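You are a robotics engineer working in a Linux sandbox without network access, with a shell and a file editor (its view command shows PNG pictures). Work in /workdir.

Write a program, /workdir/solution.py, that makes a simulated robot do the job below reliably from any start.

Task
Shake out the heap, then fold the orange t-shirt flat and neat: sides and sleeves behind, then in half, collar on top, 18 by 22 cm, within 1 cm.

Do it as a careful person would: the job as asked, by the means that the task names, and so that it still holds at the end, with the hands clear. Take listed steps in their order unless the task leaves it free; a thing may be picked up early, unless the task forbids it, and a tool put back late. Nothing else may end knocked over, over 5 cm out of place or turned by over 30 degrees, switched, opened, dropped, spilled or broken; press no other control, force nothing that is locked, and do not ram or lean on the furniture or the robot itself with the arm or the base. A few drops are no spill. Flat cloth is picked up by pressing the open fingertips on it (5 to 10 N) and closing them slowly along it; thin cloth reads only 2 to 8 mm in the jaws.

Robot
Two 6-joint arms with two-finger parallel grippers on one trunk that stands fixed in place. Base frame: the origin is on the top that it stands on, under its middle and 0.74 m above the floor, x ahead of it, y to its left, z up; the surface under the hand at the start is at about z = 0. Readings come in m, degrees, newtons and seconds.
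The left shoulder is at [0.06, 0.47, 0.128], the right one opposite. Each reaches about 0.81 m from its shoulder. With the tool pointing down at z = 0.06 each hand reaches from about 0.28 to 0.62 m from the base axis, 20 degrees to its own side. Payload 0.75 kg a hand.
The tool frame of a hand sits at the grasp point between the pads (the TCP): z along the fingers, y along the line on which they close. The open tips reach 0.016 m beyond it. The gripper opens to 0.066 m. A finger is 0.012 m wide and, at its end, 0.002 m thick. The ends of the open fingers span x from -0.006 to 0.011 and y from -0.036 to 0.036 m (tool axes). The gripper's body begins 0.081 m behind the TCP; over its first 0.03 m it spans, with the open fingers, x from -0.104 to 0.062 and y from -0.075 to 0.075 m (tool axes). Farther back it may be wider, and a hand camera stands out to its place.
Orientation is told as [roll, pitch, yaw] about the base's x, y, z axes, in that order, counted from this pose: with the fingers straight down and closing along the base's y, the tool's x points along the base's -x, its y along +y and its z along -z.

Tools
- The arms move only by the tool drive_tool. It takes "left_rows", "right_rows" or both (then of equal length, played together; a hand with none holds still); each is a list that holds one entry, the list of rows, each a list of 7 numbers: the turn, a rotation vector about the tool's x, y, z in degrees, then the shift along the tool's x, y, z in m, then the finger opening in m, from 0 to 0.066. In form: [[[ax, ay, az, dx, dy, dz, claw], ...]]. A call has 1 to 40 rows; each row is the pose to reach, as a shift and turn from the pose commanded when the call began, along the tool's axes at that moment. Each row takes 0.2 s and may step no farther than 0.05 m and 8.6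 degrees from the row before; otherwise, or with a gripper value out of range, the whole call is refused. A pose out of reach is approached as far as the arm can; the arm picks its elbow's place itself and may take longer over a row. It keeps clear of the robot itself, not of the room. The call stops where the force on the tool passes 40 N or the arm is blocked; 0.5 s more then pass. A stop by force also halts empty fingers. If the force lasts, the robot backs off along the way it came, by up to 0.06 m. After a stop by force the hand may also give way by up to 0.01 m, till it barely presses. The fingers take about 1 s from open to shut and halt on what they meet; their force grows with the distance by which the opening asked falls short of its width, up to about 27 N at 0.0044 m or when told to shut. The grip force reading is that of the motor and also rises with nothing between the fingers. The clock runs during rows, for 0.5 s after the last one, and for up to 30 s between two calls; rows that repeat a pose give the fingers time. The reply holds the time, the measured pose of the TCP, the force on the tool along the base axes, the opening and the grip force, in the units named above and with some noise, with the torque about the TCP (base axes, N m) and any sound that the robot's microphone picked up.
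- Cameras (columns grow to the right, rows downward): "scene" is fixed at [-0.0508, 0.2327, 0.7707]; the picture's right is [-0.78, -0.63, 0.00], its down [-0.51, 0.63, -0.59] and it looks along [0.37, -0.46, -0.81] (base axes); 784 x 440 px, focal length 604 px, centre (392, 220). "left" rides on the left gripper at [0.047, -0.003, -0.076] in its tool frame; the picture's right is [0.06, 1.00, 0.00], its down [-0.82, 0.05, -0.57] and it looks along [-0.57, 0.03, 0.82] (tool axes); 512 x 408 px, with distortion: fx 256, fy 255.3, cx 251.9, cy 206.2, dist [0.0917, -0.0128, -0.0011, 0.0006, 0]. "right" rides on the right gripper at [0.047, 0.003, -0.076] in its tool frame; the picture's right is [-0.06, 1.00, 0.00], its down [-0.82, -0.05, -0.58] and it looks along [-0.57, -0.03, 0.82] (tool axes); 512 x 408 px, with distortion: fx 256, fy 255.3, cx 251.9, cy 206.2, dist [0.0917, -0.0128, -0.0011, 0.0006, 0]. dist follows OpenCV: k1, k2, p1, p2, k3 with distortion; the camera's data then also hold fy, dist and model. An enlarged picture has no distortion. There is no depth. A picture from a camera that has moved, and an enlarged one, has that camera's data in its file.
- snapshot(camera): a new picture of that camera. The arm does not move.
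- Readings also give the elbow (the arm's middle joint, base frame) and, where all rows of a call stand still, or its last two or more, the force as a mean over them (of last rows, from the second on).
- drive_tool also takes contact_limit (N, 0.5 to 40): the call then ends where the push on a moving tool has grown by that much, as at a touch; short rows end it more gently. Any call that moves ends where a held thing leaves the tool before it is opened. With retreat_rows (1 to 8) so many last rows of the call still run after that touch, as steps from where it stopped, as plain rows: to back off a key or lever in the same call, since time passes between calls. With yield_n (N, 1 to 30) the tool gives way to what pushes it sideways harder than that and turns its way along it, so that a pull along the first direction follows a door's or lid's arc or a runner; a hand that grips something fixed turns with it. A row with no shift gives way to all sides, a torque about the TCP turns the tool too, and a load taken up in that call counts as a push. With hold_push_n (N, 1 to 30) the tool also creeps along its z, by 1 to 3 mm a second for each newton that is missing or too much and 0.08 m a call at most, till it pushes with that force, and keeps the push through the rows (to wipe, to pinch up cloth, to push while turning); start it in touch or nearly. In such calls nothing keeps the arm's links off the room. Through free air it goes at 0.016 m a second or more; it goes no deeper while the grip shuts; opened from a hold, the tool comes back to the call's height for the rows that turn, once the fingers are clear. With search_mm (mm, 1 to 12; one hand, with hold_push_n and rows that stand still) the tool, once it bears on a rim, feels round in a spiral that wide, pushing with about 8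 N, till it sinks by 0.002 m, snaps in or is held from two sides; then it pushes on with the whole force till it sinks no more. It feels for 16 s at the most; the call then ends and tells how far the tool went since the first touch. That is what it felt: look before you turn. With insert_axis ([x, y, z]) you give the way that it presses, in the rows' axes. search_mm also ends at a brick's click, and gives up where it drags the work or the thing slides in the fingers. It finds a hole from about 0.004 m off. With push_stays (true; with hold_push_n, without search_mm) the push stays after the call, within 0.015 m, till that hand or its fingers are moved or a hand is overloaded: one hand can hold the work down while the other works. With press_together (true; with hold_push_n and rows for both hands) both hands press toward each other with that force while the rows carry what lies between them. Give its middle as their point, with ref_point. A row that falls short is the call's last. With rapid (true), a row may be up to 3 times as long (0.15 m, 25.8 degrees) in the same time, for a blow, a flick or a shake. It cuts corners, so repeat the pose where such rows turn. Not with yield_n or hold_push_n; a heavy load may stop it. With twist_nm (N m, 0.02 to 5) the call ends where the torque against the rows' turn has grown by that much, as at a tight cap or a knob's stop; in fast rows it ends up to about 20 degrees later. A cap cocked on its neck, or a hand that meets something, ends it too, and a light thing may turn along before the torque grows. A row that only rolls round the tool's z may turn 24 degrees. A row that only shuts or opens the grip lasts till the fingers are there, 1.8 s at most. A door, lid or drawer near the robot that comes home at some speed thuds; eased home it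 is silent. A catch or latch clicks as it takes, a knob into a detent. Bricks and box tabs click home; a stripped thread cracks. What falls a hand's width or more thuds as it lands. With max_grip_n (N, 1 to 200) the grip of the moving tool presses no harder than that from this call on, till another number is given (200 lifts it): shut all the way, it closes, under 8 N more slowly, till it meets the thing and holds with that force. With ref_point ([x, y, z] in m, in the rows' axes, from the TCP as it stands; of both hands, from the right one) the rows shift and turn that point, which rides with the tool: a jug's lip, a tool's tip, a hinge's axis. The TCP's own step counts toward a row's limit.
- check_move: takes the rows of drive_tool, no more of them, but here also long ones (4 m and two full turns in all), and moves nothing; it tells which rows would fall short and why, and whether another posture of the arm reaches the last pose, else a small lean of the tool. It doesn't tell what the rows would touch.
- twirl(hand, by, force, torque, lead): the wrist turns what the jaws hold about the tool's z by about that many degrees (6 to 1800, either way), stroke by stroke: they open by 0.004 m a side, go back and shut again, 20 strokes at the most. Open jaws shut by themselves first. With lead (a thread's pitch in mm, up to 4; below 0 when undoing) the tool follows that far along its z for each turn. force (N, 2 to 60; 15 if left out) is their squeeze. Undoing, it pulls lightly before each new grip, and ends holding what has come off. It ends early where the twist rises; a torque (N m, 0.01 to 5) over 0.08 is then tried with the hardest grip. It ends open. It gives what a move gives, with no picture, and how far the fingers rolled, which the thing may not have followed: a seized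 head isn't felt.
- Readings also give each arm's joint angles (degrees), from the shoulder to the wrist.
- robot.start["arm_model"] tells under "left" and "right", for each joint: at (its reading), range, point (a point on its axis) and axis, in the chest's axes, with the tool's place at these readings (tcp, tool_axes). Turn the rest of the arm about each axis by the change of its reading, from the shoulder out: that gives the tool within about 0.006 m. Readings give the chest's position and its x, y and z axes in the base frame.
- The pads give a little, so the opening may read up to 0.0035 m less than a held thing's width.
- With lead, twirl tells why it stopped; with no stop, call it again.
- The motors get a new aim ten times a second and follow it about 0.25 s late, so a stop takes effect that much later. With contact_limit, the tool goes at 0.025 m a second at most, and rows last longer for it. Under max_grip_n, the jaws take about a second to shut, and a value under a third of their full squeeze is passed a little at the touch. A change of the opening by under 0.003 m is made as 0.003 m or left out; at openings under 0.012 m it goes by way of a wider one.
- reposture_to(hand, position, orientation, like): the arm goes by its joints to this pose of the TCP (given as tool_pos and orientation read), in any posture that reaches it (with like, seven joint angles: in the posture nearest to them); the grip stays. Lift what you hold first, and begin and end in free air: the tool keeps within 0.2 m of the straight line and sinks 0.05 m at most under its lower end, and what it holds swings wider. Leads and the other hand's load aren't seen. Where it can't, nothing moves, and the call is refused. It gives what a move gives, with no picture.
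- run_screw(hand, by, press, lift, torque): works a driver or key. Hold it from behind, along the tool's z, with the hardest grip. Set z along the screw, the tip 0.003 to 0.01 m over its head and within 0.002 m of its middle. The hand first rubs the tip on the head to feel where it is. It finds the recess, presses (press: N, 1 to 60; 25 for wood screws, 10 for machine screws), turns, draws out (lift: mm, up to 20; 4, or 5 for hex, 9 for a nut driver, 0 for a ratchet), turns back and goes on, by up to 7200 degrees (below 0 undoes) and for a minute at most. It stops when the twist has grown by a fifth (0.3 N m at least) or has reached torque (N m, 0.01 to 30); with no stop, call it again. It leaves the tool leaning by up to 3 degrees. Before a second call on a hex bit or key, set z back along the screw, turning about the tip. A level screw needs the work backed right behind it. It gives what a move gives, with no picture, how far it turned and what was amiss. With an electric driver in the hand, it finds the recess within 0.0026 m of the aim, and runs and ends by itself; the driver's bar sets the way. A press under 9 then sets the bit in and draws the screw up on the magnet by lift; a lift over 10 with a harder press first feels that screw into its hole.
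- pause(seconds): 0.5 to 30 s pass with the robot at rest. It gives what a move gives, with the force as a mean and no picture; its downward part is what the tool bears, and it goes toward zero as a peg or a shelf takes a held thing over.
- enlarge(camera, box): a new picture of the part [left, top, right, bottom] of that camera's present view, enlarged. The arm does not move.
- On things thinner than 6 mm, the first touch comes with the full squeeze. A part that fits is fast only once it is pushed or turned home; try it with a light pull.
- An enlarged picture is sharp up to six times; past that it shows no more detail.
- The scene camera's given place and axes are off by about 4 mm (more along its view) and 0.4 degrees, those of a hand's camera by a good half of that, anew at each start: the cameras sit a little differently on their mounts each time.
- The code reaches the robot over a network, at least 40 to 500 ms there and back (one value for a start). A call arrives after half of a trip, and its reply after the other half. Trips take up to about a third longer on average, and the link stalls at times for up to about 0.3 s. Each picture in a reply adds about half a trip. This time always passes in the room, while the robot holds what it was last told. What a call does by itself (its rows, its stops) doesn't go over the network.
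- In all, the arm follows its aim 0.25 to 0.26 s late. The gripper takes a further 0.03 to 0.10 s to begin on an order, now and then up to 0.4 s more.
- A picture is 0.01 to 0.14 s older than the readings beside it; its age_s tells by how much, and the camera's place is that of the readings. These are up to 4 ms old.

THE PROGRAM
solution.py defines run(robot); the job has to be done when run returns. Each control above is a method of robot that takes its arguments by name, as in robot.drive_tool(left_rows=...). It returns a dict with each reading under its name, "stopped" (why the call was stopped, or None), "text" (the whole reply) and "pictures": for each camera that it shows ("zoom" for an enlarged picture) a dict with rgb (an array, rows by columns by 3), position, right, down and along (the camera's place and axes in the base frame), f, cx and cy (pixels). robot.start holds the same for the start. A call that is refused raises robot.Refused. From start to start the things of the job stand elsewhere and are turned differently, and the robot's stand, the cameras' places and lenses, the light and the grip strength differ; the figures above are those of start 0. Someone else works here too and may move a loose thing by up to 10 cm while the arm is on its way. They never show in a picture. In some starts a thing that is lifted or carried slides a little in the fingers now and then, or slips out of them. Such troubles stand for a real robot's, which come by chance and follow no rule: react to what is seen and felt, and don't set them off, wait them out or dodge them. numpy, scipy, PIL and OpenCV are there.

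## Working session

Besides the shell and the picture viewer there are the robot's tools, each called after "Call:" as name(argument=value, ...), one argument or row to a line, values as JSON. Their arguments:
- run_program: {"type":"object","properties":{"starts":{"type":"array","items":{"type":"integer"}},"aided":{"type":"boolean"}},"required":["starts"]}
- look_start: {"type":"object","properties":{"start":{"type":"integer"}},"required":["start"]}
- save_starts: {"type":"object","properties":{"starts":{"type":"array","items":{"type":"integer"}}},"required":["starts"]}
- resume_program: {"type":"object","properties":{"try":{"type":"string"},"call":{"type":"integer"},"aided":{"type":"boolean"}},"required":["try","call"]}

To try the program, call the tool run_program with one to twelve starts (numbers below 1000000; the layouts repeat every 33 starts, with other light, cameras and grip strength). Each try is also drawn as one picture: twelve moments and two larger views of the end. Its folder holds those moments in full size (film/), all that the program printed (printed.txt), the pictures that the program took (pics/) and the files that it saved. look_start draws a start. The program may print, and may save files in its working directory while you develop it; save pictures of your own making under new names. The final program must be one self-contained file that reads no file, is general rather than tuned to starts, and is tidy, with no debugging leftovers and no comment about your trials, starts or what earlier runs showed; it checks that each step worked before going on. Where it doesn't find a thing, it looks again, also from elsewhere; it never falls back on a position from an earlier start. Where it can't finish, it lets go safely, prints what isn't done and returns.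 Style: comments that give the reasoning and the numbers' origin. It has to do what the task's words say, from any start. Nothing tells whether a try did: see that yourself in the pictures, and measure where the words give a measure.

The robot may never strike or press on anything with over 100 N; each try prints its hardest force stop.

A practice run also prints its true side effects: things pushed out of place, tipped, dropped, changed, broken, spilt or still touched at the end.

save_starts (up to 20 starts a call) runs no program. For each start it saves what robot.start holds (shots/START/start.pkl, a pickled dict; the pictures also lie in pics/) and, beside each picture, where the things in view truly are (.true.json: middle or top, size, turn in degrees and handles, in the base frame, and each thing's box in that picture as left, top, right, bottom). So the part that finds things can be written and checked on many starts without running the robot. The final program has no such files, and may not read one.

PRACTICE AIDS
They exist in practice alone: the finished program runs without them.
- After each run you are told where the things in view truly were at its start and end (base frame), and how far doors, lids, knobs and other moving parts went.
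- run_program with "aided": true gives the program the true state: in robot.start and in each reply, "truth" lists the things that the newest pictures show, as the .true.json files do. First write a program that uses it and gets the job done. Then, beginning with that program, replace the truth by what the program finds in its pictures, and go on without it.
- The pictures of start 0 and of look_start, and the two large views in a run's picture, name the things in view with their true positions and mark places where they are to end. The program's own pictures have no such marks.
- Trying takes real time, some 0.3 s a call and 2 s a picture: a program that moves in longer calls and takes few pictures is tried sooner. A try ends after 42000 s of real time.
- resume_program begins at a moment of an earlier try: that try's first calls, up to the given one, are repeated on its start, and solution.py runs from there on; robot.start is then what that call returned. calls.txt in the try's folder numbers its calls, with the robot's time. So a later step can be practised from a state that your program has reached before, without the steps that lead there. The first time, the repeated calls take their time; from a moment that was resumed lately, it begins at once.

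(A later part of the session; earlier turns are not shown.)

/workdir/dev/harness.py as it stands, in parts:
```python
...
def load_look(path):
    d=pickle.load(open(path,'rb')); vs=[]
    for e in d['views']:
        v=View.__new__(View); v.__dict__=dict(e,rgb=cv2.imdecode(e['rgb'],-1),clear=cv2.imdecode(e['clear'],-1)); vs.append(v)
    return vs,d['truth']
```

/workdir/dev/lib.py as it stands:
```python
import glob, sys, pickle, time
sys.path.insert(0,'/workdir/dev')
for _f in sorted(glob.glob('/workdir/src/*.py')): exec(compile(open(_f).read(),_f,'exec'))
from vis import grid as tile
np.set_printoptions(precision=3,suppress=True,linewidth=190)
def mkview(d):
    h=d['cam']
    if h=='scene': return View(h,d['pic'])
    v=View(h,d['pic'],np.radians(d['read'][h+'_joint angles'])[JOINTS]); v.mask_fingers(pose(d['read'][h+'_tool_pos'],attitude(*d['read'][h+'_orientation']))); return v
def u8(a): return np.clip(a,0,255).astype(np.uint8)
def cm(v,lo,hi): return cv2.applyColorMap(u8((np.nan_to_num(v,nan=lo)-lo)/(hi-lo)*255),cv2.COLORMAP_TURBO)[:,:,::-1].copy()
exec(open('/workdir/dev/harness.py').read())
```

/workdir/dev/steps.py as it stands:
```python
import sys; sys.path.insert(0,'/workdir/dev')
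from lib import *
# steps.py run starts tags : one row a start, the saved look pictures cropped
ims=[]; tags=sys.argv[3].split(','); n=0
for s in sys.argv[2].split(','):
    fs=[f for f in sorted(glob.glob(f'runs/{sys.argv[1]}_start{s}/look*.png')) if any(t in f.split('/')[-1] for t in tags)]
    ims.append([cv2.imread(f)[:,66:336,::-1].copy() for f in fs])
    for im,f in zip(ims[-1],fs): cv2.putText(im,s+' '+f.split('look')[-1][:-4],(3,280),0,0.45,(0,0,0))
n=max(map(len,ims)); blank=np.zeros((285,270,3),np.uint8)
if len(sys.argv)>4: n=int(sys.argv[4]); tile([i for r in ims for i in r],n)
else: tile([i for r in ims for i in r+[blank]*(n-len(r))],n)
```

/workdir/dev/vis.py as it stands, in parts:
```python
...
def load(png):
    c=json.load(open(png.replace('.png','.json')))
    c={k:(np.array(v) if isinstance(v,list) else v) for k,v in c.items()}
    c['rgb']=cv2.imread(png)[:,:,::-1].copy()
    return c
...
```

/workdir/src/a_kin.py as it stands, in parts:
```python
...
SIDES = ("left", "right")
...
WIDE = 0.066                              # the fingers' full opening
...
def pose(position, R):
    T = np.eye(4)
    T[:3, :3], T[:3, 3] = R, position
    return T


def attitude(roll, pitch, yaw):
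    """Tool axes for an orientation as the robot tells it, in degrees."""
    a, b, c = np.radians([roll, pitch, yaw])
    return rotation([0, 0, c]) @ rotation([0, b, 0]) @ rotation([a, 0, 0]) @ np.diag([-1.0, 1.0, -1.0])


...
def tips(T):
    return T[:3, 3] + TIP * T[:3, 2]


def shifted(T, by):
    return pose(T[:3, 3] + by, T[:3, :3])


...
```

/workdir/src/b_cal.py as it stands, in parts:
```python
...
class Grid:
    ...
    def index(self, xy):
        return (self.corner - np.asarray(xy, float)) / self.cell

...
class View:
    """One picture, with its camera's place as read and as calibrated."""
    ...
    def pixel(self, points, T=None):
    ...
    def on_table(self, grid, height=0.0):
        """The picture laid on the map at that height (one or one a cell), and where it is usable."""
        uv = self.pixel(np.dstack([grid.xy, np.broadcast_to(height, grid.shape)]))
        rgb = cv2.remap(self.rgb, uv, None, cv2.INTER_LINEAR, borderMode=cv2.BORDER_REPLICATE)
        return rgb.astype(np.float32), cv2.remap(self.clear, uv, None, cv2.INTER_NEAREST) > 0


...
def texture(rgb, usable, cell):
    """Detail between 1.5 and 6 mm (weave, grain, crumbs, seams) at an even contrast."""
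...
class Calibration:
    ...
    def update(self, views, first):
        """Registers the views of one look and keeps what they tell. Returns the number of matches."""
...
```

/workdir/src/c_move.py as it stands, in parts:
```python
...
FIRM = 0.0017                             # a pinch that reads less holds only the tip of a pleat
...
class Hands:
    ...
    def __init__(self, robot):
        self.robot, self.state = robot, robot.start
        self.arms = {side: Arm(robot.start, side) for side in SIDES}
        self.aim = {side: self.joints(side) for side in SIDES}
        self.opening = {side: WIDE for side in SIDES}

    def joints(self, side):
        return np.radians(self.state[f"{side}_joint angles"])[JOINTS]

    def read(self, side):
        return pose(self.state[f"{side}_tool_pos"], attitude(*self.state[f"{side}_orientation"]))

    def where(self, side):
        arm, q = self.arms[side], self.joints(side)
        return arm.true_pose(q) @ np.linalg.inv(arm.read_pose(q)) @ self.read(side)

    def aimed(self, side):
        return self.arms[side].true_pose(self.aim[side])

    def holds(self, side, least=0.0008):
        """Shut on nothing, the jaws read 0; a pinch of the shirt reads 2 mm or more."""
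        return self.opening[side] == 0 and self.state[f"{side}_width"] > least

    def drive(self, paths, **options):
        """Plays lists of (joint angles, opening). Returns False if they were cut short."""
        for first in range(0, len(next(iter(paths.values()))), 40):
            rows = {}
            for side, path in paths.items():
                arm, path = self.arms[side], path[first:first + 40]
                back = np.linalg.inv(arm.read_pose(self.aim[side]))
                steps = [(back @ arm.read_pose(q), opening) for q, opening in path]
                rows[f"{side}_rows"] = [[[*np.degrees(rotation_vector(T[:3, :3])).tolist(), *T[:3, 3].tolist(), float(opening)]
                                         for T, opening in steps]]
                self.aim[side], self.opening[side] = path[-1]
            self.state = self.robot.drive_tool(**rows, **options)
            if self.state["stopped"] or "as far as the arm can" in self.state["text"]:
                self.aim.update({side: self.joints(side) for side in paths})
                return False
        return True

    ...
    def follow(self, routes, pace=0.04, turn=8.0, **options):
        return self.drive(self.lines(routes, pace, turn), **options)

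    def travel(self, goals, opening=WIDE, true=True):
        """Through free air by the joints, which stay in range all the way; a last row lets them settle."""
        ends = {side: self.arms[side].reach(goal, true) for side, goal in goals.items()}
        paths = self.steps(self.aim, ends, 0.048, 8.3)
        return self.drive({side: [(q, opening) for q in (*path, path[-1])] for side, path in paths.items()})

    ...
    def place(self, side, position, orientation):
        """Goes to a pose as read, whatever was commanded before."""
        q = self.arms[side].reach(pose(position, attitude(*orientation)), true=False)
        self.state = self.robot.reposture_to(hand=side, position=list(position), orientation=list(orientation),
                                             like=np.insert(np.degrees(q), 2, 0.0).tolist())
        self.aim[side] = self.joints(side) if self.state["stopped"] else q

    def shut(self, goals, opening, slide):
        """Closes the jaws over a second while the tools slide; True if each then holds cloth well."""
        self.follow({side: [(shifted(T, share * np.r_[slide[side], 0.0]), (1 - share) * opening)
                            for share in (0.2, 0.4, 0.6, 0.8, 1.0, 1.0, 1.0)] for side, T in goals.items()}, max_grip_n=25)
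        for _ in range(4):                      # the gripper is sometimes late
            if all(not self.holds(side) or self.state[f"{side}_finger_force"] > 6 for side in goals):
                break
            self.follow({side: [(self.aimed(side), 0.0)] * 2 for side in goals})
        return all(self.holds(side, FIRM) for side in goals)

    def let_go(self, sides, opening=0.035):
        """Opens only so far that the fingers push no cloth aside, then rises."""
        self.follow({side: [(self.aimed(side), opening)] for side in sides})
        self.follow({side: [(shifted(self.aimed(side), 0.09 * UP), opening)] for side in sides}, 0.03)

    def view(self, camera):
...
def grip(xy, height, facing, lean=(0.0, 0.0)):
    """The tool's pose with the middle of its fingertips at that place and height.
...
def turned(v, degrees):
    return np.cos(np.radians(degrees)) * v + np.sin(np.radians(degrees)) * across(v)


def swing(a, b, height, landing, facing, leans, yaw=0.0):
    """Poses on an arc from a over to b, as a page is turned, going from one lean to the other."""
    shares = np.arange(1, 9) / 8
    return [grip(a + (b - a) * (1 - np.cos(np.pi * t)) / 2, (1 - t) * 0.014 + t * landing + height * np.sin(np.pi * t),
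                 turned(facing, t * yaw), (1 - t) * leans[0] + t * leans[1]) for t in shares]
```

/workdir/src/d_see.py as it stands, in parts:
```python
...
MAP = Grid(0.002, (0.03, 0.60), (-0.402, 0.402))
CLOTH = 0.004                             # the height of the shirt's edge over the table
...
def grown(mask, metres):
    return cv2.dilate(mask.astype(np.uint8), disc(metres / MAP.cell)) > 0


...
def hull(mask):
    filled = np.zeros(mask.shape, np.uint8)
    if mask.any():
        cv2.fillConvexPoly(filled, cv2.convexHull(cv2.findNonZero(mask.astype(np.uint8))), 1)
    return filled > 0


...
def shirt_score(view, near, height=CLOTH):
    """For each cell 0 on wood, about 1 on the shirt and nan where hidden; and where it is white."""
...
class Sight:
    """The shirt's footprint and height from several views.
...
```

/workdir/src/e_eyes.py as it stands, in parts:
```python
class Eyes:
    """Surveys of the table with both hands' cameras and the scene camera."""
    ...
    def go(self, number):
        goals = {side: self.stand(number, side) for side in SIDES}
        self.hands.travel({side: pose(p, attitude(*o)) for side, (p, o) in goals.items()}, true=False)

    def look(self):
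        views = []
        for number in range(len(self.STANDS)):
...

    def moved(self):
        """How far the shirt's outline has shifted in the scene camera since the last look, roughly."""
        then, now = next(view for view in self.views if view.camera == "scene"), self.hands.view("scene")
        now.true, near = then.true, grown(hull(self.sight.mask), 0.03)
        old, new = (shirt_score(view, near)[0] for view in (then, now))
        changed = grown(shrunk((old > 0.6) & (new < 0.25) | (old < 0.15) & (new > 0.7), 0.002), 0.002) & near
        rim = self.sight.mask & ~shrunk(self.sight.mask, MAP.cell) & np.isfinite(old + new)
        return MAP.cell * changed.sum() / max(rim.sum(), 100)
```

```bash
cd /workdir && for s in 0 1 3 4 10; do echo == $s; grep -E "^EDGES" runs/018_start$s/log.txt; grep truth runs/018_start$s/log.txt | tail -n 1 | cut -c1-520; done; grep -hE "^flat" runs/018_start{0,1,3,4,6,7,8,10}/log.txt | sed -e 's/array//g' | cut -c1-130
```

```text
== 0
EDGES [155 158 158 159 156 156 200 217 208  99] [156 159 159 158 161 161 243 245 177  89] [0.474 0.   ] [-0.993  0.115]
EDGES [62 61 61 60 58 53 46 48 58 67] [157 159 158 158 159 159 243 231 171  97] [0.471 0.007] [-0.994  0.113]
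EDGES [ 87  86  87  89  88  85  81  86  95 107] [133 134 132 129 128 128 193 204 146  63] [ 0.469 -0.015] [-0.998  0.066]
EDGES [ 85  86  87  88  87  86  81  85  94 105] [89 88 85 84 85 80 73 74 73 70] [ 0.472 -0.022] [-0.997  0.076]
   truth {'centre': [0.348, -0.003, 0.015], 'corners': [[0.458, -0.107, 0.006], [0.479, 0.064, 0.006], [0.266, 0.087, 0.006], [0.256, -0.085, 0.01]], 'top_z': 0.048, 'own_corners': [[0.462, -0.012, 0.012], [0.455, -0.072, 0.015], [0.347, -0.008, 0.011], [0.325, 0.048, 0.024]], 'lies_open': 0.27, 'neck': [0.414, 0.005, 0.02]}
== 1
EDGES [156 159 160 157 157 156 191 228 228 165] [156 159 160 158 157 160 199 232 225 163] [ 0.472 -0.028] [-0.998  0.07 ]
EDGES [67 68 67 68 65 62 59 62 62 61] [156 158 159 158 159 160 207 232 223 166] [ 0.474 -0.026] [-0.997  0.077]
EDGES [85 87 87 89 87 85 83 87 89 89] [138 140 140 136 136 136 140 206 204 144] [ 0.474 -0.043] [-0.999  0.049]
EDGES [84 87 88 90 87 84 84 87 89 90] [63 64 64 65 64 62 63 60 58 55] [ 0.476 -0.046] [-0.999  0.034]
   truth {'centre': [0.36, -0.034, 0.017], 'corners': [[0.463, -0.108, 0.008], [0.469, 0.043, 0.002], [0.274, 0.051, 0.009], [0.263, -0.097, 0.011]], 'top_z': 0.071, 'own_corners': [[0.459, -0.031, 0.01], [0.449, -0.084, 0.026], [0.348, -0.042, 0.007], [0.343, -0.049, 0.026]], 'lies_open': 0.22, 'neck': [0.455, -0.025, 0.036]}
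== 3
EDGES [156 158 157 157 157 155 195 227 219 118] [161 159 155 158 157 154 196 244 228 156] [ 0.496 -0.024] [-0.995  0.103]
EDGES [75 76 79 78 82 77 70 67 69 72] [160 159 156 159 157 156 205 250 230 157] [ 0.497 -0.024] [-0.993  0.119]
EDGES [79 82 87 88 93 90 86 83 86 93] [155 156 147 148 147 142 141 225 222 151] [ 0.497 -0.028] [-0.997  0.077]
EDGES [76 85 87 90 92 87 85 84 90 95] [87 82 78 75 71 64 65 63 68 64] [ 0.494 -0.029] [-0.998  0.064]
   truth {'centre': [0.373, -0.016, 0.015], 'corners': [[0.484, -0.119, 0.002], [0.507, 0.064, 0.02], [0.292, 0.068, 0.016], [0.278, -0.092, 0.001]], 'top_z': 0.047, 'own_corners': [[0.502, 0.017, 0.008], [0.488, -0.056, 0.017], [0.357, 0.011, 0.023], [0.351, -0.054, 0.021]], 'lies_open': 0.27, 'neck': [0.446, -0.023, 0.014]}
== 4
EDGES [157 156 158 158 156 154 152 214 236 170] [155 157 159 159 159 161 213 248 237 172] [ 0.484 -0.005] [-0.999  0.052]
EDGES [66 63 63 61 60 60 56 58 59 59] [155 157 160 158 158 160 211 245 225 168] [ 0.479 -0.001] [-0.999  0.043]
EDGES [90 87 88 87 86 87 84 87 88 89] [131 134 135 132 131 132 181 212 207 144] [ 0.479 -0.024] [-1.     0.025]
EDGES [89 88 87 87 86 87 86 87 87 86] [88 83 78 74 73 72 71 71 72 69] [ 0.481 -0.029] [-1.    0.03]
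   truth {'centre': [0.36, -0.022, 0.017], 'corners': [[0.471, -0.119, 0.002], [0.478, 0.061, 0.012], [0.278, 0.066, 0.018], [0.266, -0.082, 0.037]], 'top_z': 0.059, 'own_corners': [[0.473, -0.012, 0.017], [0.472, -0.077, 0.014], [0.311, 0.002, 0.011], [0.344, -0.047, 0.026]], 'lies_open': 0.25, 'neck': [0.453, -0.019, 0.019]}
== 10
EDGES [156 161 161 158 153 176 145 127  94 -32] [160 162 159 158 156 157 198 226 216 155] [0.395 0.069] [-0.965 -0.263]
EDGES [ 63  61  58  56  54  58  74  98  87 -39] [157 159 160 160 160 162 208 235 217 155] [0.393 0.069] [-0.97  -0.245]
EDGES [101  95  90  81  75  74  80 100 105 -63] [122 129 131 136 140 147 218 225 185 113] [0.402 0.029] [-0.991 -0.137]
EDGES [ 93  91  88  83  80  83  99 123  96 -51] [128 129 130 133 134 135 187 207 184 115] [0.399 0.039] [-0.974 -0.225]
EDGES [ 98  94  89  82  77  78  83 103 110   0] [64 67 70 75 78 80 81 84 81  0] [0.405 0.024] [-0.992 -0.13 ]
   truth {'centre': [0.202, 0.006, 0.012], 'corners': [[0.041, -0.102, 0.014], [0.426, -0.034, 0.007], [0.382, 0.122, 0.002], [0.059, 0.073, 0.02]], 'top_z': 0.053, 'own_corners': [[0.376, 0.12, 0.022], [0.418, 0.01, 0.016], [0.124, -0.053, 0.024], [0.176, 0.018, 0.039]], 'lies_open': 0.43, 'neck': [0.044, -0.016, 0.002]}
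flat half 0.158 length 0.304 [ 0.551 -0.019] [-0.998  0.067] 0.0987 [([0.301, 0.216]), ([0.27 , 0.245])]
flat half 0.159 length 0.421 [ 0.537 -0.009] [-0.997  0.071] 0.1391 [([0.339, 0.189]), ([0.306, 0.249])]
flat half 0.158 length 0.424 [ 0.516 -0.004] [-0.998  0.062] 0.1416 [([0.318, 0.209]), ([0.316, 0.249])]
flat half 0.159 length 0.395 [0.474 0.   ] [-0.993  0.115] 0.1311 [([0.318, 0.216]), ([0.284, 0.254])]
flat half 0.158 length 0.3 [ 0.543 -0.019] [-1.     0.012] 0.097 [([0.282, 0.228]), ([0.273, 0.236])]
flat half 0.159 length 0.434 [ 0.524 -0.013] [-1.     0.005] 0.1412 [([0.344, 0.204]), ([0.299, 0.234])]
flat half 0.16 length 0.398 [ 0.482 -0.026] [-0.999  0.054] 0.1314 [([0.313, 0.231]), ([0.297, 0.24 ])]
flat half 0.159 length 0.429 [ 0.472 -0.028] [-0.998  0.07 ] 0.1418 [([0.321, 0.241]), ([0.32 , 0.236])]
flat half 0.157 length 0.315 [ 0.543 -0.032] [-0.988  0.157] 0.1005 [([0.309, 0.229]), ([0.233, 0.247])]
flat half 0.158 length 0.428 [ 0.528 -0.038] [-0.979  0.202] 0.1423 [([0.329, 0.229]), ([0.314, 0.238])]
flat half 0.157 length 0.433 [ 0.505 -0.035] [-0.979  0.205] 0.1435 [([0.332, 0.23 ]), ([0.315, 0.249])]
flat half 0.157 length 0.42 [ 0.496 -0.024] [-0.995  0.103] 0.1384 [([0.321, 0.235]), ([0.313, 0.246])]
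flat half 0.158 length 0.3 [ 0.542 -0.023] [-0.999  0.044] 0.0965 [([0.295, 0.225]), ([0.271, 0.237])]
flat half 0.158 length 0.427 [ 0.519 -0.01 ] [-1.     0.029] 0.141 [([0.327, 0.227]), ([0.309, 0.245])]
flat half 0.159 length 0.397 [ 0.497 -0.008] [-0.999  0.043] 0.1339 [([0.322, 0.233]), ([0.317, 0.247])]
flat half 0.158 length 0.433 [ 0.484 -0.005] [-0.999  0.052] 0.1454 [([0.339, 0.234]), ([0.323, 0.25 ])]
flat half 0.159 length 0.301 [ 0.544 -0.013] [-0.993  0.122] 0.1012 [([0.293, 0.233]), ([0.251, 0.247])]
flat half 0.159 length 0.43 [ 0.538 -0.012] [-0.991  0.136] 0.1374 [([0.354, 0.206]), ([0.286, 0.209])]
flat half 0.159 length 0.433 [0.51  0.001] [-0.993  0.12 ] 0.1397 [([0.345, 0.207]), ([0.291, 0.213])]
flat half 0.16 length 0.417 [0.488 0.022] [-0.94   0.342] 0.133 [([0.344, 0.207]), ([0.306, 0.225])]
flat half 0.157 length 0.303 [ 0.544 -0.022] [-0.997  0.083] 0.1 [([0.293, 0.233]), ([0.26 , 0.246])]
flat half 0.157 length 0.301 [ 0.544 -0.021] [-0.997  0.075] 0.1001 [([0.29 , 0.234]), ([0.256, 0.244])]
flat half 0.156 length 0.424 [ 0.539 -0.021] [-0.996  0.092] 0.1372 [([0.357, 0.197]), ([0.316, 0.23 ])]
flat half 0.156 length 0.425 [ 0.525 -0.021] [-0.995  0.099] 0.1401 [([0.359, 0.199]), ([0.317, 0.24 ])]
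flat half 0.158 length 0.388 [ 0.489 -0.027] [-0.978  0.209] 0.1264 [([0.296, 0.22 ]), ([0.288, 0.234])]
flat half 0.157 length 0.299 [ 0.54  -0.026] [-0.996  0.085] 0.0984 [([0.287, 0.232]), ([0.259, 0.246])]
flat half 0.158 length 0.427 [ 0.519 -0.021] [-0.996  0.094] 0.132 [([0.299, 0.186]), ([0.265, 0.201])]
flat half 0.161 length 0.372 [0.492 0.014] [-0.965  0.261] 0.1201 [([0.319, 0.196]), ([0.298, 0.222])]
flat half 0.16 length 0.4 [0.445 0.005] [-0.942  0.335] 0.1283 [([0.307, 0.221]), ([0.301, 0.225])]
flat half 0.158 length 0.299 [ 0.544 -0.018] [-0.998  0.061] 0.0997 [([0.286, 0.234]), ([0.271, 0.241])]
flat half 0.158 length 0.432 [ 0.523 -0.007] [-0.998  0.062] 0.1355 [([0.277, 0.174]), ([0.303, 0.245])]
flat half 0.161 length 0.418 [0.48  0.024] [-1.    -0.019] 0.1345 [([0.269, 0.181]), ([0.3 , 0.25])]
flat half 0.16 length 0.393 [0.395 0.069] [-0.965 -0.263] 0.119 [([0.223, 0.174]), ([0.32 , 0.223])]
```

```bash
cd /workdir && ls runs | sed 's/_start/ /' | awk '{a[$1]=a[$1]" "$2} END{for(k in a) print k, a[k]}' | sort | tail -12; cp -r src /tmp/src_018; python3 - <<'E'
import re
p='/workdir/src/c_move.py'; s=open(p).read()
s=s.replace('''        self.opening = {side: WIDE for side in SIDES}

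''','''        self.opening = {side: WIDE for side in SIDES}
        self.unsure = set(SIDES)                # the hands whose commanded pose is only guessed

''')
s=s.replace('''                self.aim.update({side: self.joints(side) for side in paths})
                return False''','''                self.aim.update({side: self.joints(side) for side in paths})
                self.unsure |= set(paths)
                return False''')
s=s.replace('''    def travel(self, goals''','''    def home_in(self, goals, opening):
        """One more leg, aimed past the goals by as much as the soft joints now fall short."""
        short = {side: np.clip(tips(self.aimed(side)) - tips(self.where(side)), -0.012, 0.012) for side in goals}
        return self.follow({side: [(shifted(T, short[side]), opening)] for side, T in goals.items()}, 0.025)

    def travel(self, goals''')
s=s.replace('''        self.aim[side] = self.joints(side) if self.state["stopped"] else q

    def shut(self, goals, opening, slide):
        """Closes the jaws over a second while the tools slide; True if each then holds cloth well."""
        self.follow({side: [(shifted(T, share * np.r_[slide[side], 0.0]), (1 - share) * opening)
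                            for share in (0.2, 0.4, 0.6, 0.8, 1.0, 1.0, 1.0)] for side, T in goals.items()}, max_grip_n=25)
        for _ in range(4):                      # the gripper is sometimes late
            if all(not self.holds(side) or self.state[f"{side}_finger_force"] > 6 for side in goals):
                break
            self.follow({side: [(self.aimed(side), 0.0)] * 2 for side in goals})
        return all(self.holds(side, FIRM) for side in goals)
''','''        self.aim[side] = self.joints(side) if self.state["stopped"] else q
        if not self.state["stopped"]:
            self.unsure.discard(side)

    def shut(self, slides):
        """Closes the jaws over a second while each tool slides so far; True if all then hold cloth well."""
        self.follow({side: [(shifted(self.aimed(side), share * np.r_[slide, 0.0]), (1 - share) * self.opening[side])
                            for share in (0.2, 0.4, 0.6, 0.8, 1.0, 1.0, 1.0)] for side, slide in slides.items()},
                    max_grip_n=25)
        for _ in range(4):                      # the gripper is sometimes late
            if all(not self.holds(side) or self.state[f"{side}_finger_force"] > 6 for side in slides):
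                break
            self.follow({side: [(self.aimed(side), 0.0)] * 2 for side in slides})
        return all(self.holds(side, FIRM) for side in slides)
''')
s=s.replace("def let_go(self, sides, opening=0.035):","def let_go(self, sides, opening=0.03):")
s=s[:s.index('def swing(')]+'''def swing(a, b, height, landing, facing, leans, yaw=0.0):
    """Poses that turn cloth over from a to b like a page, going from one lean to the other.

    The way rises steeply, so that the cloth hangs, and sinks at 35 degrees, so that it stays taut.
    Slack let down from above would bunch, and leave the crease to chance.
    """
    way = np.linalg.norm(b - a)
    return [grip(a + t * (b - a), min(0.02 + 2 * t * way, height, landing + 0.7 * (1 - t) * way),
                 turned(facing, t * yaw), (1 - t) * leans[0] + t * leans[1])
            for t in (0.02, 0.1, 0.25, 0.45, 0.65, 0.8, 0.92, 1.0)]
'''
open(p,'w').write(s)

p='/workdir/src/e_eyes.py'; s=open(p).read()
s=s.replace('''        self.hands.travel({side: pose(p, attitude(*o)) for side, (p, o) in goals.items()}, true=False)
''','''        self.hands.travel({side: pose(p, attitude(*o)) for side, (p, o) in goals.items()}, true=False)
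        for side in sorted(self.hands.unsure):
            self.hands.place(side, *goals[side])
''')
s=s[:s.index('    def moved(')]+'''    def moved(self):
        """Whether the scene camera now shows the shirt elsewhere than at the last look.

        The arms and their shadows change the picture too, but only a move is undone by a shift.
        """
        then, now = next(view for view in self.views if view.camera == "scene"), self.hands.view("scene")
        now.true, near = then.true, grown(hull(self.sight.mask), 0.03)
        old, new = (np.clip(shirt_score(view, near)[0], 0.1, 0.7)[::2, ::2] for view in (then, now))
        span = round(0.12 / (2 * MAP.cell))
        old[~near[::2, ::2]], new = np.nan, np.pad(new, span, constant_values=np.nan)

        def total(power_old, power_new):
            a, b = (np.where(np.isfinite(m), m ** power, 0).astype(np.float32) for m, power in ((old, power_old), (new, power_new)))
            return cv2.matchTemplate(b, a, cv2.TM_CCORR)

        count = total(0, 0)
        misfit = (total(2, 0) + total(0, 2) - 2 * total(1, 1)) / np.maximum(count, 1)
        misfit[count < 0.6 * count[span, span]] = np.inf
        best = np.unravel_index(misfit.argmin(), misfit.shape)
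        self.dbg = (np.subtract(best, span) * 2 * MAP.cell, misfit[best], misfit[span, span], count[span, span] / np.isfinite(old).sum())
        return np.hypot(*np.subtract(best, span)) * 2 * MAP.cell > 0.007 and misfit[best] < 0.6 * misfit[span, span]
'''
open(p,'w').write(s)
E
ls runs/018_start3/pics | head -40 | tr '\n' ' '; cat runs/018_start3/pics/*scene*.json | head -c 600; grep -c . runs/018_start3/calls.txt; sed -n 14,24p runs/018_start3/calls.txt | cut -c1-120
```

```text
007  0
008  0
009  0
010  1 13 2 21
011  0 1 13 14 2 20 23 3
012  0 1 10 11 2 3 4 5 6 7 8 9
013  0 1 10 11 2 3 4 5 6 7 8 9
014  0 1 10 11 2 3 4 5 6 7 8 9
015  0 1 10 11 2 3 4 5 6 7 8 9
016  0 1 10 11 2 3 4 5 6 7 8 9
017  0 1 10 11 2 3 4 5 6 7 8 9
018  0 1 10 11 2 3 4 5 6 7 8 9
000_left.json 000_left.png 000_right.json 000_right.png 000_scene.json 000_scene.png 004_left.json 004_left.png 006_right.json 006_right.png 007_scene.json 007_scene.png 009_left.json 009_left.png 010_right.json 010_right.png 013_left.json 013_left.png 014_right.json 014_right.png 016_left.json 016_left.png 017_right.json 017_right.png 023_scene.json 023_scene.png 034_left.json 034_left.png 035_right.json 035_right.png 036_scene.json 036_scene.png 038_left.json 038_left.png 039_right.json 039_right.png 042_left.json 042_left.png 043_right.json 043_right.png {"position": [-0.1923, -0.4055, 0.581], "right": [0.6981, -0.716, 0.0], "down": [-0.3458, -0.3372, -0.8757], "along": [0.6269, 0.6113, -0.4829], "f": 604.4, "cx": 392.0, "cy": 220.0, "age_s": 0.098}{"position": [-0.1923, -0.4055, 0.581], "right": [0.6981, -0.716, 0.0], "down": [-0.3458, -0.3372, -0.8757], "along": [0.6269, 0.6113, -0.4829], "f": 604.4, "cx": 392.0, "cy": 220.0, "age_s": 0.089}{"position": [-0.1923, -0.4055, 0.581], "right": [0.6981, -0.716, 0.0], "down":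 [-0.3458, -0.3372, -0.8757], "along": [0.6269, 0.6113, -0.4829], "f": 604.4, "cx": 392.0, "cy": 220.0, "age_s": 0.118}{"posi169
14 16.6 s snapshot
15 16.9 s snapshot
16 24.9 s drive_tool
17 27.7 s drive_tool
18 29.7 s drive_tool
19 30.0 s snapshot
20 33.5 s drive_tool
21 37.1 s drive_tool
22 38.9 s drive_tool
23 43.7 s drive_tool
24 45.6 s drive_tool
```

```bash
cd /workdir && cat > dev/movedtest.py <<'E'
import sys; sys.path.insert(0,'/workdir/dev')
from lib import *
import vis
class H: pass
for run in sys.argv[1:]:
    pics=sorted(glob.glob(f'runs/{run}/pics/*scene.png')); ims=[vis.load(p) for p in pics]
    for f in sorted(glob.glob(f'runs/{run}/look*.pkl')):
        vs,_=load_look(f); sc=next(v for v in vs if v.camera=='scene')
        k=int(np.argmin([np.abs(i['rgb'].astype(int)-sc.rgb).mean() for i in ims]))
        if k+1>=len(ims): continue
        e=Eyes.__new__(Eyes); e.views=vs; e.sight=Sight(vs); e.hands=H(); out=[]
        e.hands.view=lambda c: View('scene',ims[k+1]); t0=time.time(); r=e.moved(); out.append((int(r),e.dbg[0],*np.round(e.dbg[1:],4))); dt=time.time()-t0
        for d in ((0.012,0),(0,0.012),(-0.06,0.07)):
            # the picture as if everything had moved by d
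            uv=np.array([(0.1,-0.2,0),(0.1,0.2,0),(0.5,0.2,0),(0.5,-0.2,0)]); M=cv2.getPerspectiveTransform(sc.pixel(uv),sc.pixel(uv+[*d,0]))
            e.hands.view=lambda c: View('scene',dict(ims[k+1],rgb=cv2.warpPerspective(ims[k+1]['rgb'],M,(784,440),borderMode=cv2.BORDER_REPLICATE)))
            r=e.moved(); out.append((int(r),round(e.dbg[1]/e.dbg[2],2)))
        print(run,f.split('look')[-1][:-4].ljust(15),*[' '.join(map(str,o))+' |' for o in out],round(dt,2))
E
python3 dev/movedtest.py 018_start3 018_start0 018_start10 018_start7 018_start5 018_start2 018_start9 018_start11
```

```text
018_start3 015_heap        0 [0.    0.004] 0.0371 0.039 0.9925 | 0 0.8 | 0 0.81 | 1 0.36 | 0.04
018_start3 038_flop        0 [0. 0.] 0.0722 0.0722 0.8735 | 0 0.87 | 0 0.87 | 0 0.63 | 0.05
018_start3 061_flat        0 [-0.116 -0.068] 0.071 0.091 0.8667 | 0 0.79 | 0 0.8 | 1 0.53 | 0.04
018_start3 084_flat_S      0 [0.004 0.   ] 0.0139 0.0144 0.9999 | 0 0.89 | 0 0.64 | 1 0.27 | 0.04
018_start3 100_flat_W      0 [0. 0.] 0.0354 0.0354 0.7299 | 0 0.68 | 0 0.69 | 1 0.43 | 0.04
018_start3 123_side_left   0 [0. 0.] 0.0406 0.0406 0.8055 | 0 0.68 | 0 0.71 | 1 0.44 | 0.04
018_start3 146_side_right  0 [-0.108  0.004] 0.0443 0.0661 0.7242 | 0 0.6 | 1 0.42 | 1 0.55 | 0.04
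018_start0 015_heap        0 [0. 0.] 0.0125 0.0125 0.5842 | 1 0.28 | 1 0.27 | 1 0.14 | 0.04
018_start0 038_flop        0 [0. 0.] 0.0099 0.0099 0.7325 | 1 0.24 | 1 0.48 | 1 0.05 | 0.04
018_start0 061_flat        0 [0. 0.] 0.0019 0.0019 0.8514 | 1 0.13 | 1 0.12 | 1 0.02 | 0.04
018_start0 088_flat_S      0 [0. 0.] 0.002 0.002 0.9237 | 1 0.15 | 1 0.16 | 1 0.07 | 0.04
018_start0 115_flat_C      0 [0. 0.] 0.0043 0.0043 0.7993 | 1 0.21 | 1 0.22 | 1 0.07 | 0.04
018_start0 142_side_left   0 [0. 0.] 0.002 0.002 0.7056 | 1 0.12 | 1 0.08 | 1 0.02 | 0.04
018_start0 169_side_right  0 [0. 0.] 0.0011 0.0011 0.8743 | 1 0.07 | 1 0.04 | 1 0.02 | 0.04
018_start10 015_heap        0 [0. 0.] 0.0019 0.0019 0.6378 | 1 0.09 | 1 0.06 | 1 0.08 | 0.03
018_start10 038_flop        0 [0. 0.] 0.0103 0.0103 0.6288 | 1 0.24 | 1 0.54 | 1 0.11 | 0.04
018_start10 061_flat        0 [0. 0.] 0.0029 0.0029 0.9559 | 1 0.18 | 1 0.16 | 1 0.04 | 0.04
018_start10 084_flat_S      0 [0. 0.] 0.0013 0.0013 0.9131 | 1 0.1 | 1 0.09 | 1 0.03 | 0.04
018_start10 107_flat_C      0 [0. 0.] 0.0028 0.0028 0.8781 | 1 0.19 | 1 0.2 | 1 0.07 | 0.04
018_start10 130_side_left   0 [0. 0.] 0.0001 0.0001 1.0 | 1 0.01 | 1 0.01 | 1 0.01 | 0.04
018_start10 147_side_right  0 [0. 0.] 0.0033 0.0033 0.7055 | 1 0.29 | 1 0.15 | 1 0.04 | 0.05
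018_start10 170_side_right  0 [0. 0.] 0.0003 0.0003 1.0 | 1 0.05 | 1 0.01 | 1 0.02 | 0.05
018_start10 188_end         0 [0. 0.] 0.0002 0.0002 1.0 | 1 0.04 | 1 0.01 | 1 0.02 | 0.04
018_start10 205_end         0 [0. 0.] 0.0002 0.0002 1.0 | 1 0.04 | 1 0.01 | 1 0.02 | 0.04
018_start7 015_heap        0 [0. 0.] 0.0135 0.0135 0.7728 | 1 0.37 | 1 0.31 | 1 0.1 | 0.04
018_start7 039_flop        0 [0. 0.] 0.0232 0.0232 0.773 | 0 0.8 | 0 0.71 | 1 0.21 | 0.04
018_start7 059_again       0 [0. 0.] 0.0235 0.0235 0.7821 | 0 0.8 | 0 0.71 | 1 0.21 | 0.04
018_start7 082_flat        0 [0. 0.] 0.0049 0.0049 0.9691 | 1 0.33 | 1 0.24 | 1 0.06 | 0.05
018_start7 105_flat_S      0 [0. 0.] 0.003 0.003 0.9336 | 1 0.29 | 1 0.17 | 1 0.03 | 0.04
018_start7 128_flat_C      0 [0. 0.] 0.0 0.0 1.0 | 1 0.01 | 1 0.01 | 1 0.01 | 0.05
018_start7 145_side_left   0 [0. 0.] 0.0001 0.0001 1.0 | 1 0.01 | 1 0.01 | 1 0.01 | 0.04
018_start7 162_side_left   0 [0. 0.] 0.0001 0.0001 1.0 | 1 0.01 | 1 0.01 | 1 0.01 | 0.06
018_start7 179_side_left   0 [0. 0.] 0.0047 0.0047 0.9071 | 1 0.24 | 1 0.23 | 1 0.05 | 0.06
018_start5 015_heap        0 [0. 0.] 0.0151 0.0151 0.7072 | 1 0.47 | 1 0.38 | 1 0.16 | 0.06
018_start5 039_flop        0 [0. 0.] 0.0087 0.0087 0.8566 | 1 0.33 | 1 0.34 | 1 0.09 | 0.04
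018_start2 015_heap        0 [0.004 0.   ] 0.0593 0.0598 0.6071 | 0 0.88 | 0 0.76 | 1 0.48 | 0.04
018_start2 038_flop        0 [0. 0.] 0.0307 0.0307 0.8143 | 0 0.62 | 0 0.68 | 1 0.23 | 0.04
018_start9 015_heap        0 [0. 0.] 0.0285 0.0285 0.9686 | 0 0.65 | 1 0.54 | 1 0.17 | 0.04
018_start9 038_flop        0 [0. 0.] 0.0498 0.0498 0.8414 | 0 0.75 | 0 0.82 | 1 0.38 | 0.04
018_start11 015_heap        0 [0. 0.] 0.0114 0.0114 0.4788 | 1 0.32 | 1 0.19 | 1 0.49 | 0.05
018_start11 038_flop        0 [0. 0.] 0.0179 0.0179 0.9162 | 0 0.7 | 0 0.62 | 1 0.44 | 0.05
```

```bash
cd /workdir && python3 - <<'E'
p='/workdir/src/e_eyes.py'; s=open(p).read()
s=s[:s.index('    def moved(')]+'''    def moved(self):
        """Whether the scene camera now shows the shirt elsewhere than at the last look.

        The arms' shadows change its colours, but the fine detail of its rim, seams and weave
        matches best unshifted unless it has moved.
        """
        then, now = next(view for view in self.views if view.camera == "scene"), self.hands.view("scene")
        now.true, span = then.true, round(0.12 / MAP.cell)
        old, new = (texture(*view.on_table(MAP, CLOTH), MAP.cell)[0] for view in (then, now))
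        match = cv2.matchTemplate(np.pad(new, span), old * grown(self.sight.mask, 0.004), cv2.TM_CCORR)
        shift = np.subtract(np.unravel_index(match.argmax(), match.shape), span) * MAP.cell
        far = np.hypot(*(np.indices(match.shape) - span)) * MAP.cell > 0.007
        self.dbg = (shift, match[far].max(), match[~far].max(), match[far].max() / match[~far].max())
        return np.linalg.norm(shift) > 0.007
'''
open(p,'w').write(s)
E
python3 dev/movedtest.py 018_start3 018_start0 018_start7 018_start5 018_start2 018_start9 018_start11 018_start6 018_start8 | cut -c1-130
```

```text
018_start3 015_heap        0 [0. 0.] 2177.3594 4373.133 0.4979 | 1 1.86 | 1 2.59 | 1 -294.08 | 0.03
018_start3 038_flop        0 [0. 0.] 3368.8176 11232.922 0.2999 | 1 4.69 | 1 2.27 | 1 67.06 | 0.03
018_start3 061_flat        0 [0. 0.] 2727.087 13734.883 0.1986 | 1 4.55 | 1 2.98 | 1 39.27 | 0.04
018_start3 084_flat_S      1 [0.008 0.002] 5040.4556 4503.204 1.1193 | 0 0.87 | 1 3.28 | 1 5.15 | 0.03
018_start3 100_flat_W      0 [0. 0.] 2147.0618 11739.76 0.1829 | 1 8.54 | 1 3.46 | 1 17.18 | 0.03
018_start3 123_side_left   0 [0. 0.] 2310.3206 10002.898 0.231 | 1 3.01 | 1 3.97 | 1 47.37 | 0.03
018_start3 146_side_right  0 [0. 0.] 2468.6692 5619.955 0.4393 | 1 1.72 | 1 4.16 | 1 26.41 | 0.03
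018_start0 015_heap        0 [0. 0.] 867.9974 2939.7034 0.2953 | 1 2.3 | 1 3.49 | 1 46.7 | 0.03
018_start0 038_flop        0 [0. 0.] 3904.9937 14695.883 0.2657 | 1 13.84 | 1 2.59 | 1 19.43 | 0.03
018_start0 061_flat        0 [0. 0.] 3844.0469 24706.387 0.1556 | 1 6.9 | 1 4.64 | 1 26.41 | 0.03
018_start0 088_flat_S      0 [0. 0.] 3823.56 27009.625 0.1416 | 1 6.08 | 1 4.08 | 1 30.38 | 0.03
018_start0 115_flat_C      0 [0. 0.] 3174.6497 18164.281 0.1748 | 1 9.67 | 1 5.77 | 1 35.17 | 0.03
018_start0 142_side_left   0 [0. 0.] 4243.089 11941.628 0.3553 | 1 2.18 | 1 3.8 | 1 17.09 | 0.04
018_start0 169_side_right  0 [0. 0.] 5708.458 11819.177 0.483 | 1 1.64 | 1 9.98 | 1 -254.04 | 0.04
018_start7 015_heap        0 [0. 0.] 1639.7053 4054.9028 0.4044 | 1 4.28 | 1 2.26 | 1 11.27 | 0.04
018_start7 039_flop        0 [0. 0.] 1272.4261 9461.684 0.1345 | 1 6.08 | 1 4.13 | 1 18.36 | 0.03
018_start7 059_again       0 [0. 0.] 1362.7615 9603.49 0.1419 | 1 6.72 | 1 3.68 | 1 91.01 | 0.03
018_start7 082_flat        0 [0. 0.] 2707.372 20738.867 0.1305 | 1 6.08 | 1 5.01 | 1 24.23 | 0.04
018_start7 105_flat_S      0 [0. 0.] 2929.9702 21925.707 0.1336 | 1 7.22 | 1 5.77 | 1 21.14 | 0.04
018_start7 128_flat_C      0 [0. 0.] 3092.9336 23924.84 0.1293 | 1 5.89 | 1 4.33 | 1 20.72 | 0.04
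018_start7 145_side_left   0 [0. 0.] 3087.1816 23856.662 0.1294 | 1 6.29 | 1 4.29 | 1 16.52 | 0.04
018_start7 162_side_left   0 [0. 0.] 3008.2905 23885.584 0.1259 | 1 5.99 | 1 4.33 | 1 18.14 | 0.04
018_start7 179_side_left   0 [0. 0.] 2981.5508 20447.277 0.1458 | 1 6.14 | 1 4.02 | 1 17.22 | 0.04
018_start5 015_heap        0 [0. 0.] 1649.7386 3865.578 0.4268 | 1 1.85 | 1 5.66 | 1 15.25 | 0.04
018_start5 039_flop        0 [0. 0.] 3771.7432 17520.947 0.2153 | 1 8.81 | 1 3.14 | 1 49.37 | 0.03
018_start2 015_heap        0 [0.002 0.   ] 734.087 1454.1246 0.5048 | 1 1.51 | 1 3.07 | 1 4.5 | 0.04
018_start2 038_flop        0 [0. 0.] 3365.5657 12008.143 0.2803 | 1 5.46 | 1 2.6 | 1 24.57 | 0.03
018_start9 015_heap        0 [0. 0.] 2022.209 4651.7217 0.4347 | 1 1.85 | 1 3.35 | 1 15.24 | 0.04
018_start9 038_flop        0 [0. 0.] 2626.0415 12953.316 0.2027 | 1 10.18 | 1 2.8 | 1 -96.85 | 0.03
018_start11 015_heap        0 [0. 0.] 1431.5979 2457.6763 0.5825 | 1 2.97 | 1 1.69 | 1 -62.07 | 0.03
018_start11 038_flop        0 [0. 0.] 2314.4377 7256.4497 0.3189 | 1 2.72 | 1 2.34 | 1 10.5 | 0.04
018_start6 015_heap        0 [0. 0.] 1344.6455 3970.0967 0.3387 | 1 2.35 | 1 3.65 | 1 25.07 | 0.04
018_start6 038_flop        0 [0. 0.] 3736.7524 9104.217 0.4104 | 1 7.67 | 1 1.79 | 1 78.93 | 0.03
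018_start6 061_flat        0 [0. 0.] 2974.4497 14963.897 0.1988 | 1 4.13 | 1 2.76 | 1 98.97 | 0.03
018_start6 088_flat_S      1 [0.018 0.022] 1832.299 127.4332 14.3785 | 1 1.96 | 1 4.86 | 1 8.09 | 0.03
018_start8 015_heap        0 [0. 0.] 917.7205 2239.2932 0.4098 | 1 2.23 | 1 3.8 | 1 6.92 | 0.03
018_start8 041_flop        0 [0. 0.] 3075.9 8248.497 0.3729 | 1 11.22 | 1 2.38 | 1 42.31 | 0.03
018_start8 064_flat        0 [ 0.002 -0.006] 1599.6232 1718.6761 0.9307 | 1 1.54 | 1 1.96 | 1 3.81 | 0.03
018_start8 080_flat_W      0 [0. 0.] 2418.0657 17424.445 0.1388 | 1 9.82 | 1 5.05 | 1 16.95 | 0.03
```

```bash
cd /workdir && sed -i '/far = np.hypot(\*(np.indices(match.shape)/d; /self.dbg = /d' src/e_eyes.py && rm -f /tmp/m.png && python3 dev/steps.py 018 2,9,5,11,6,7,8,10 flop,flat. 8
```

```text
(no output)
```

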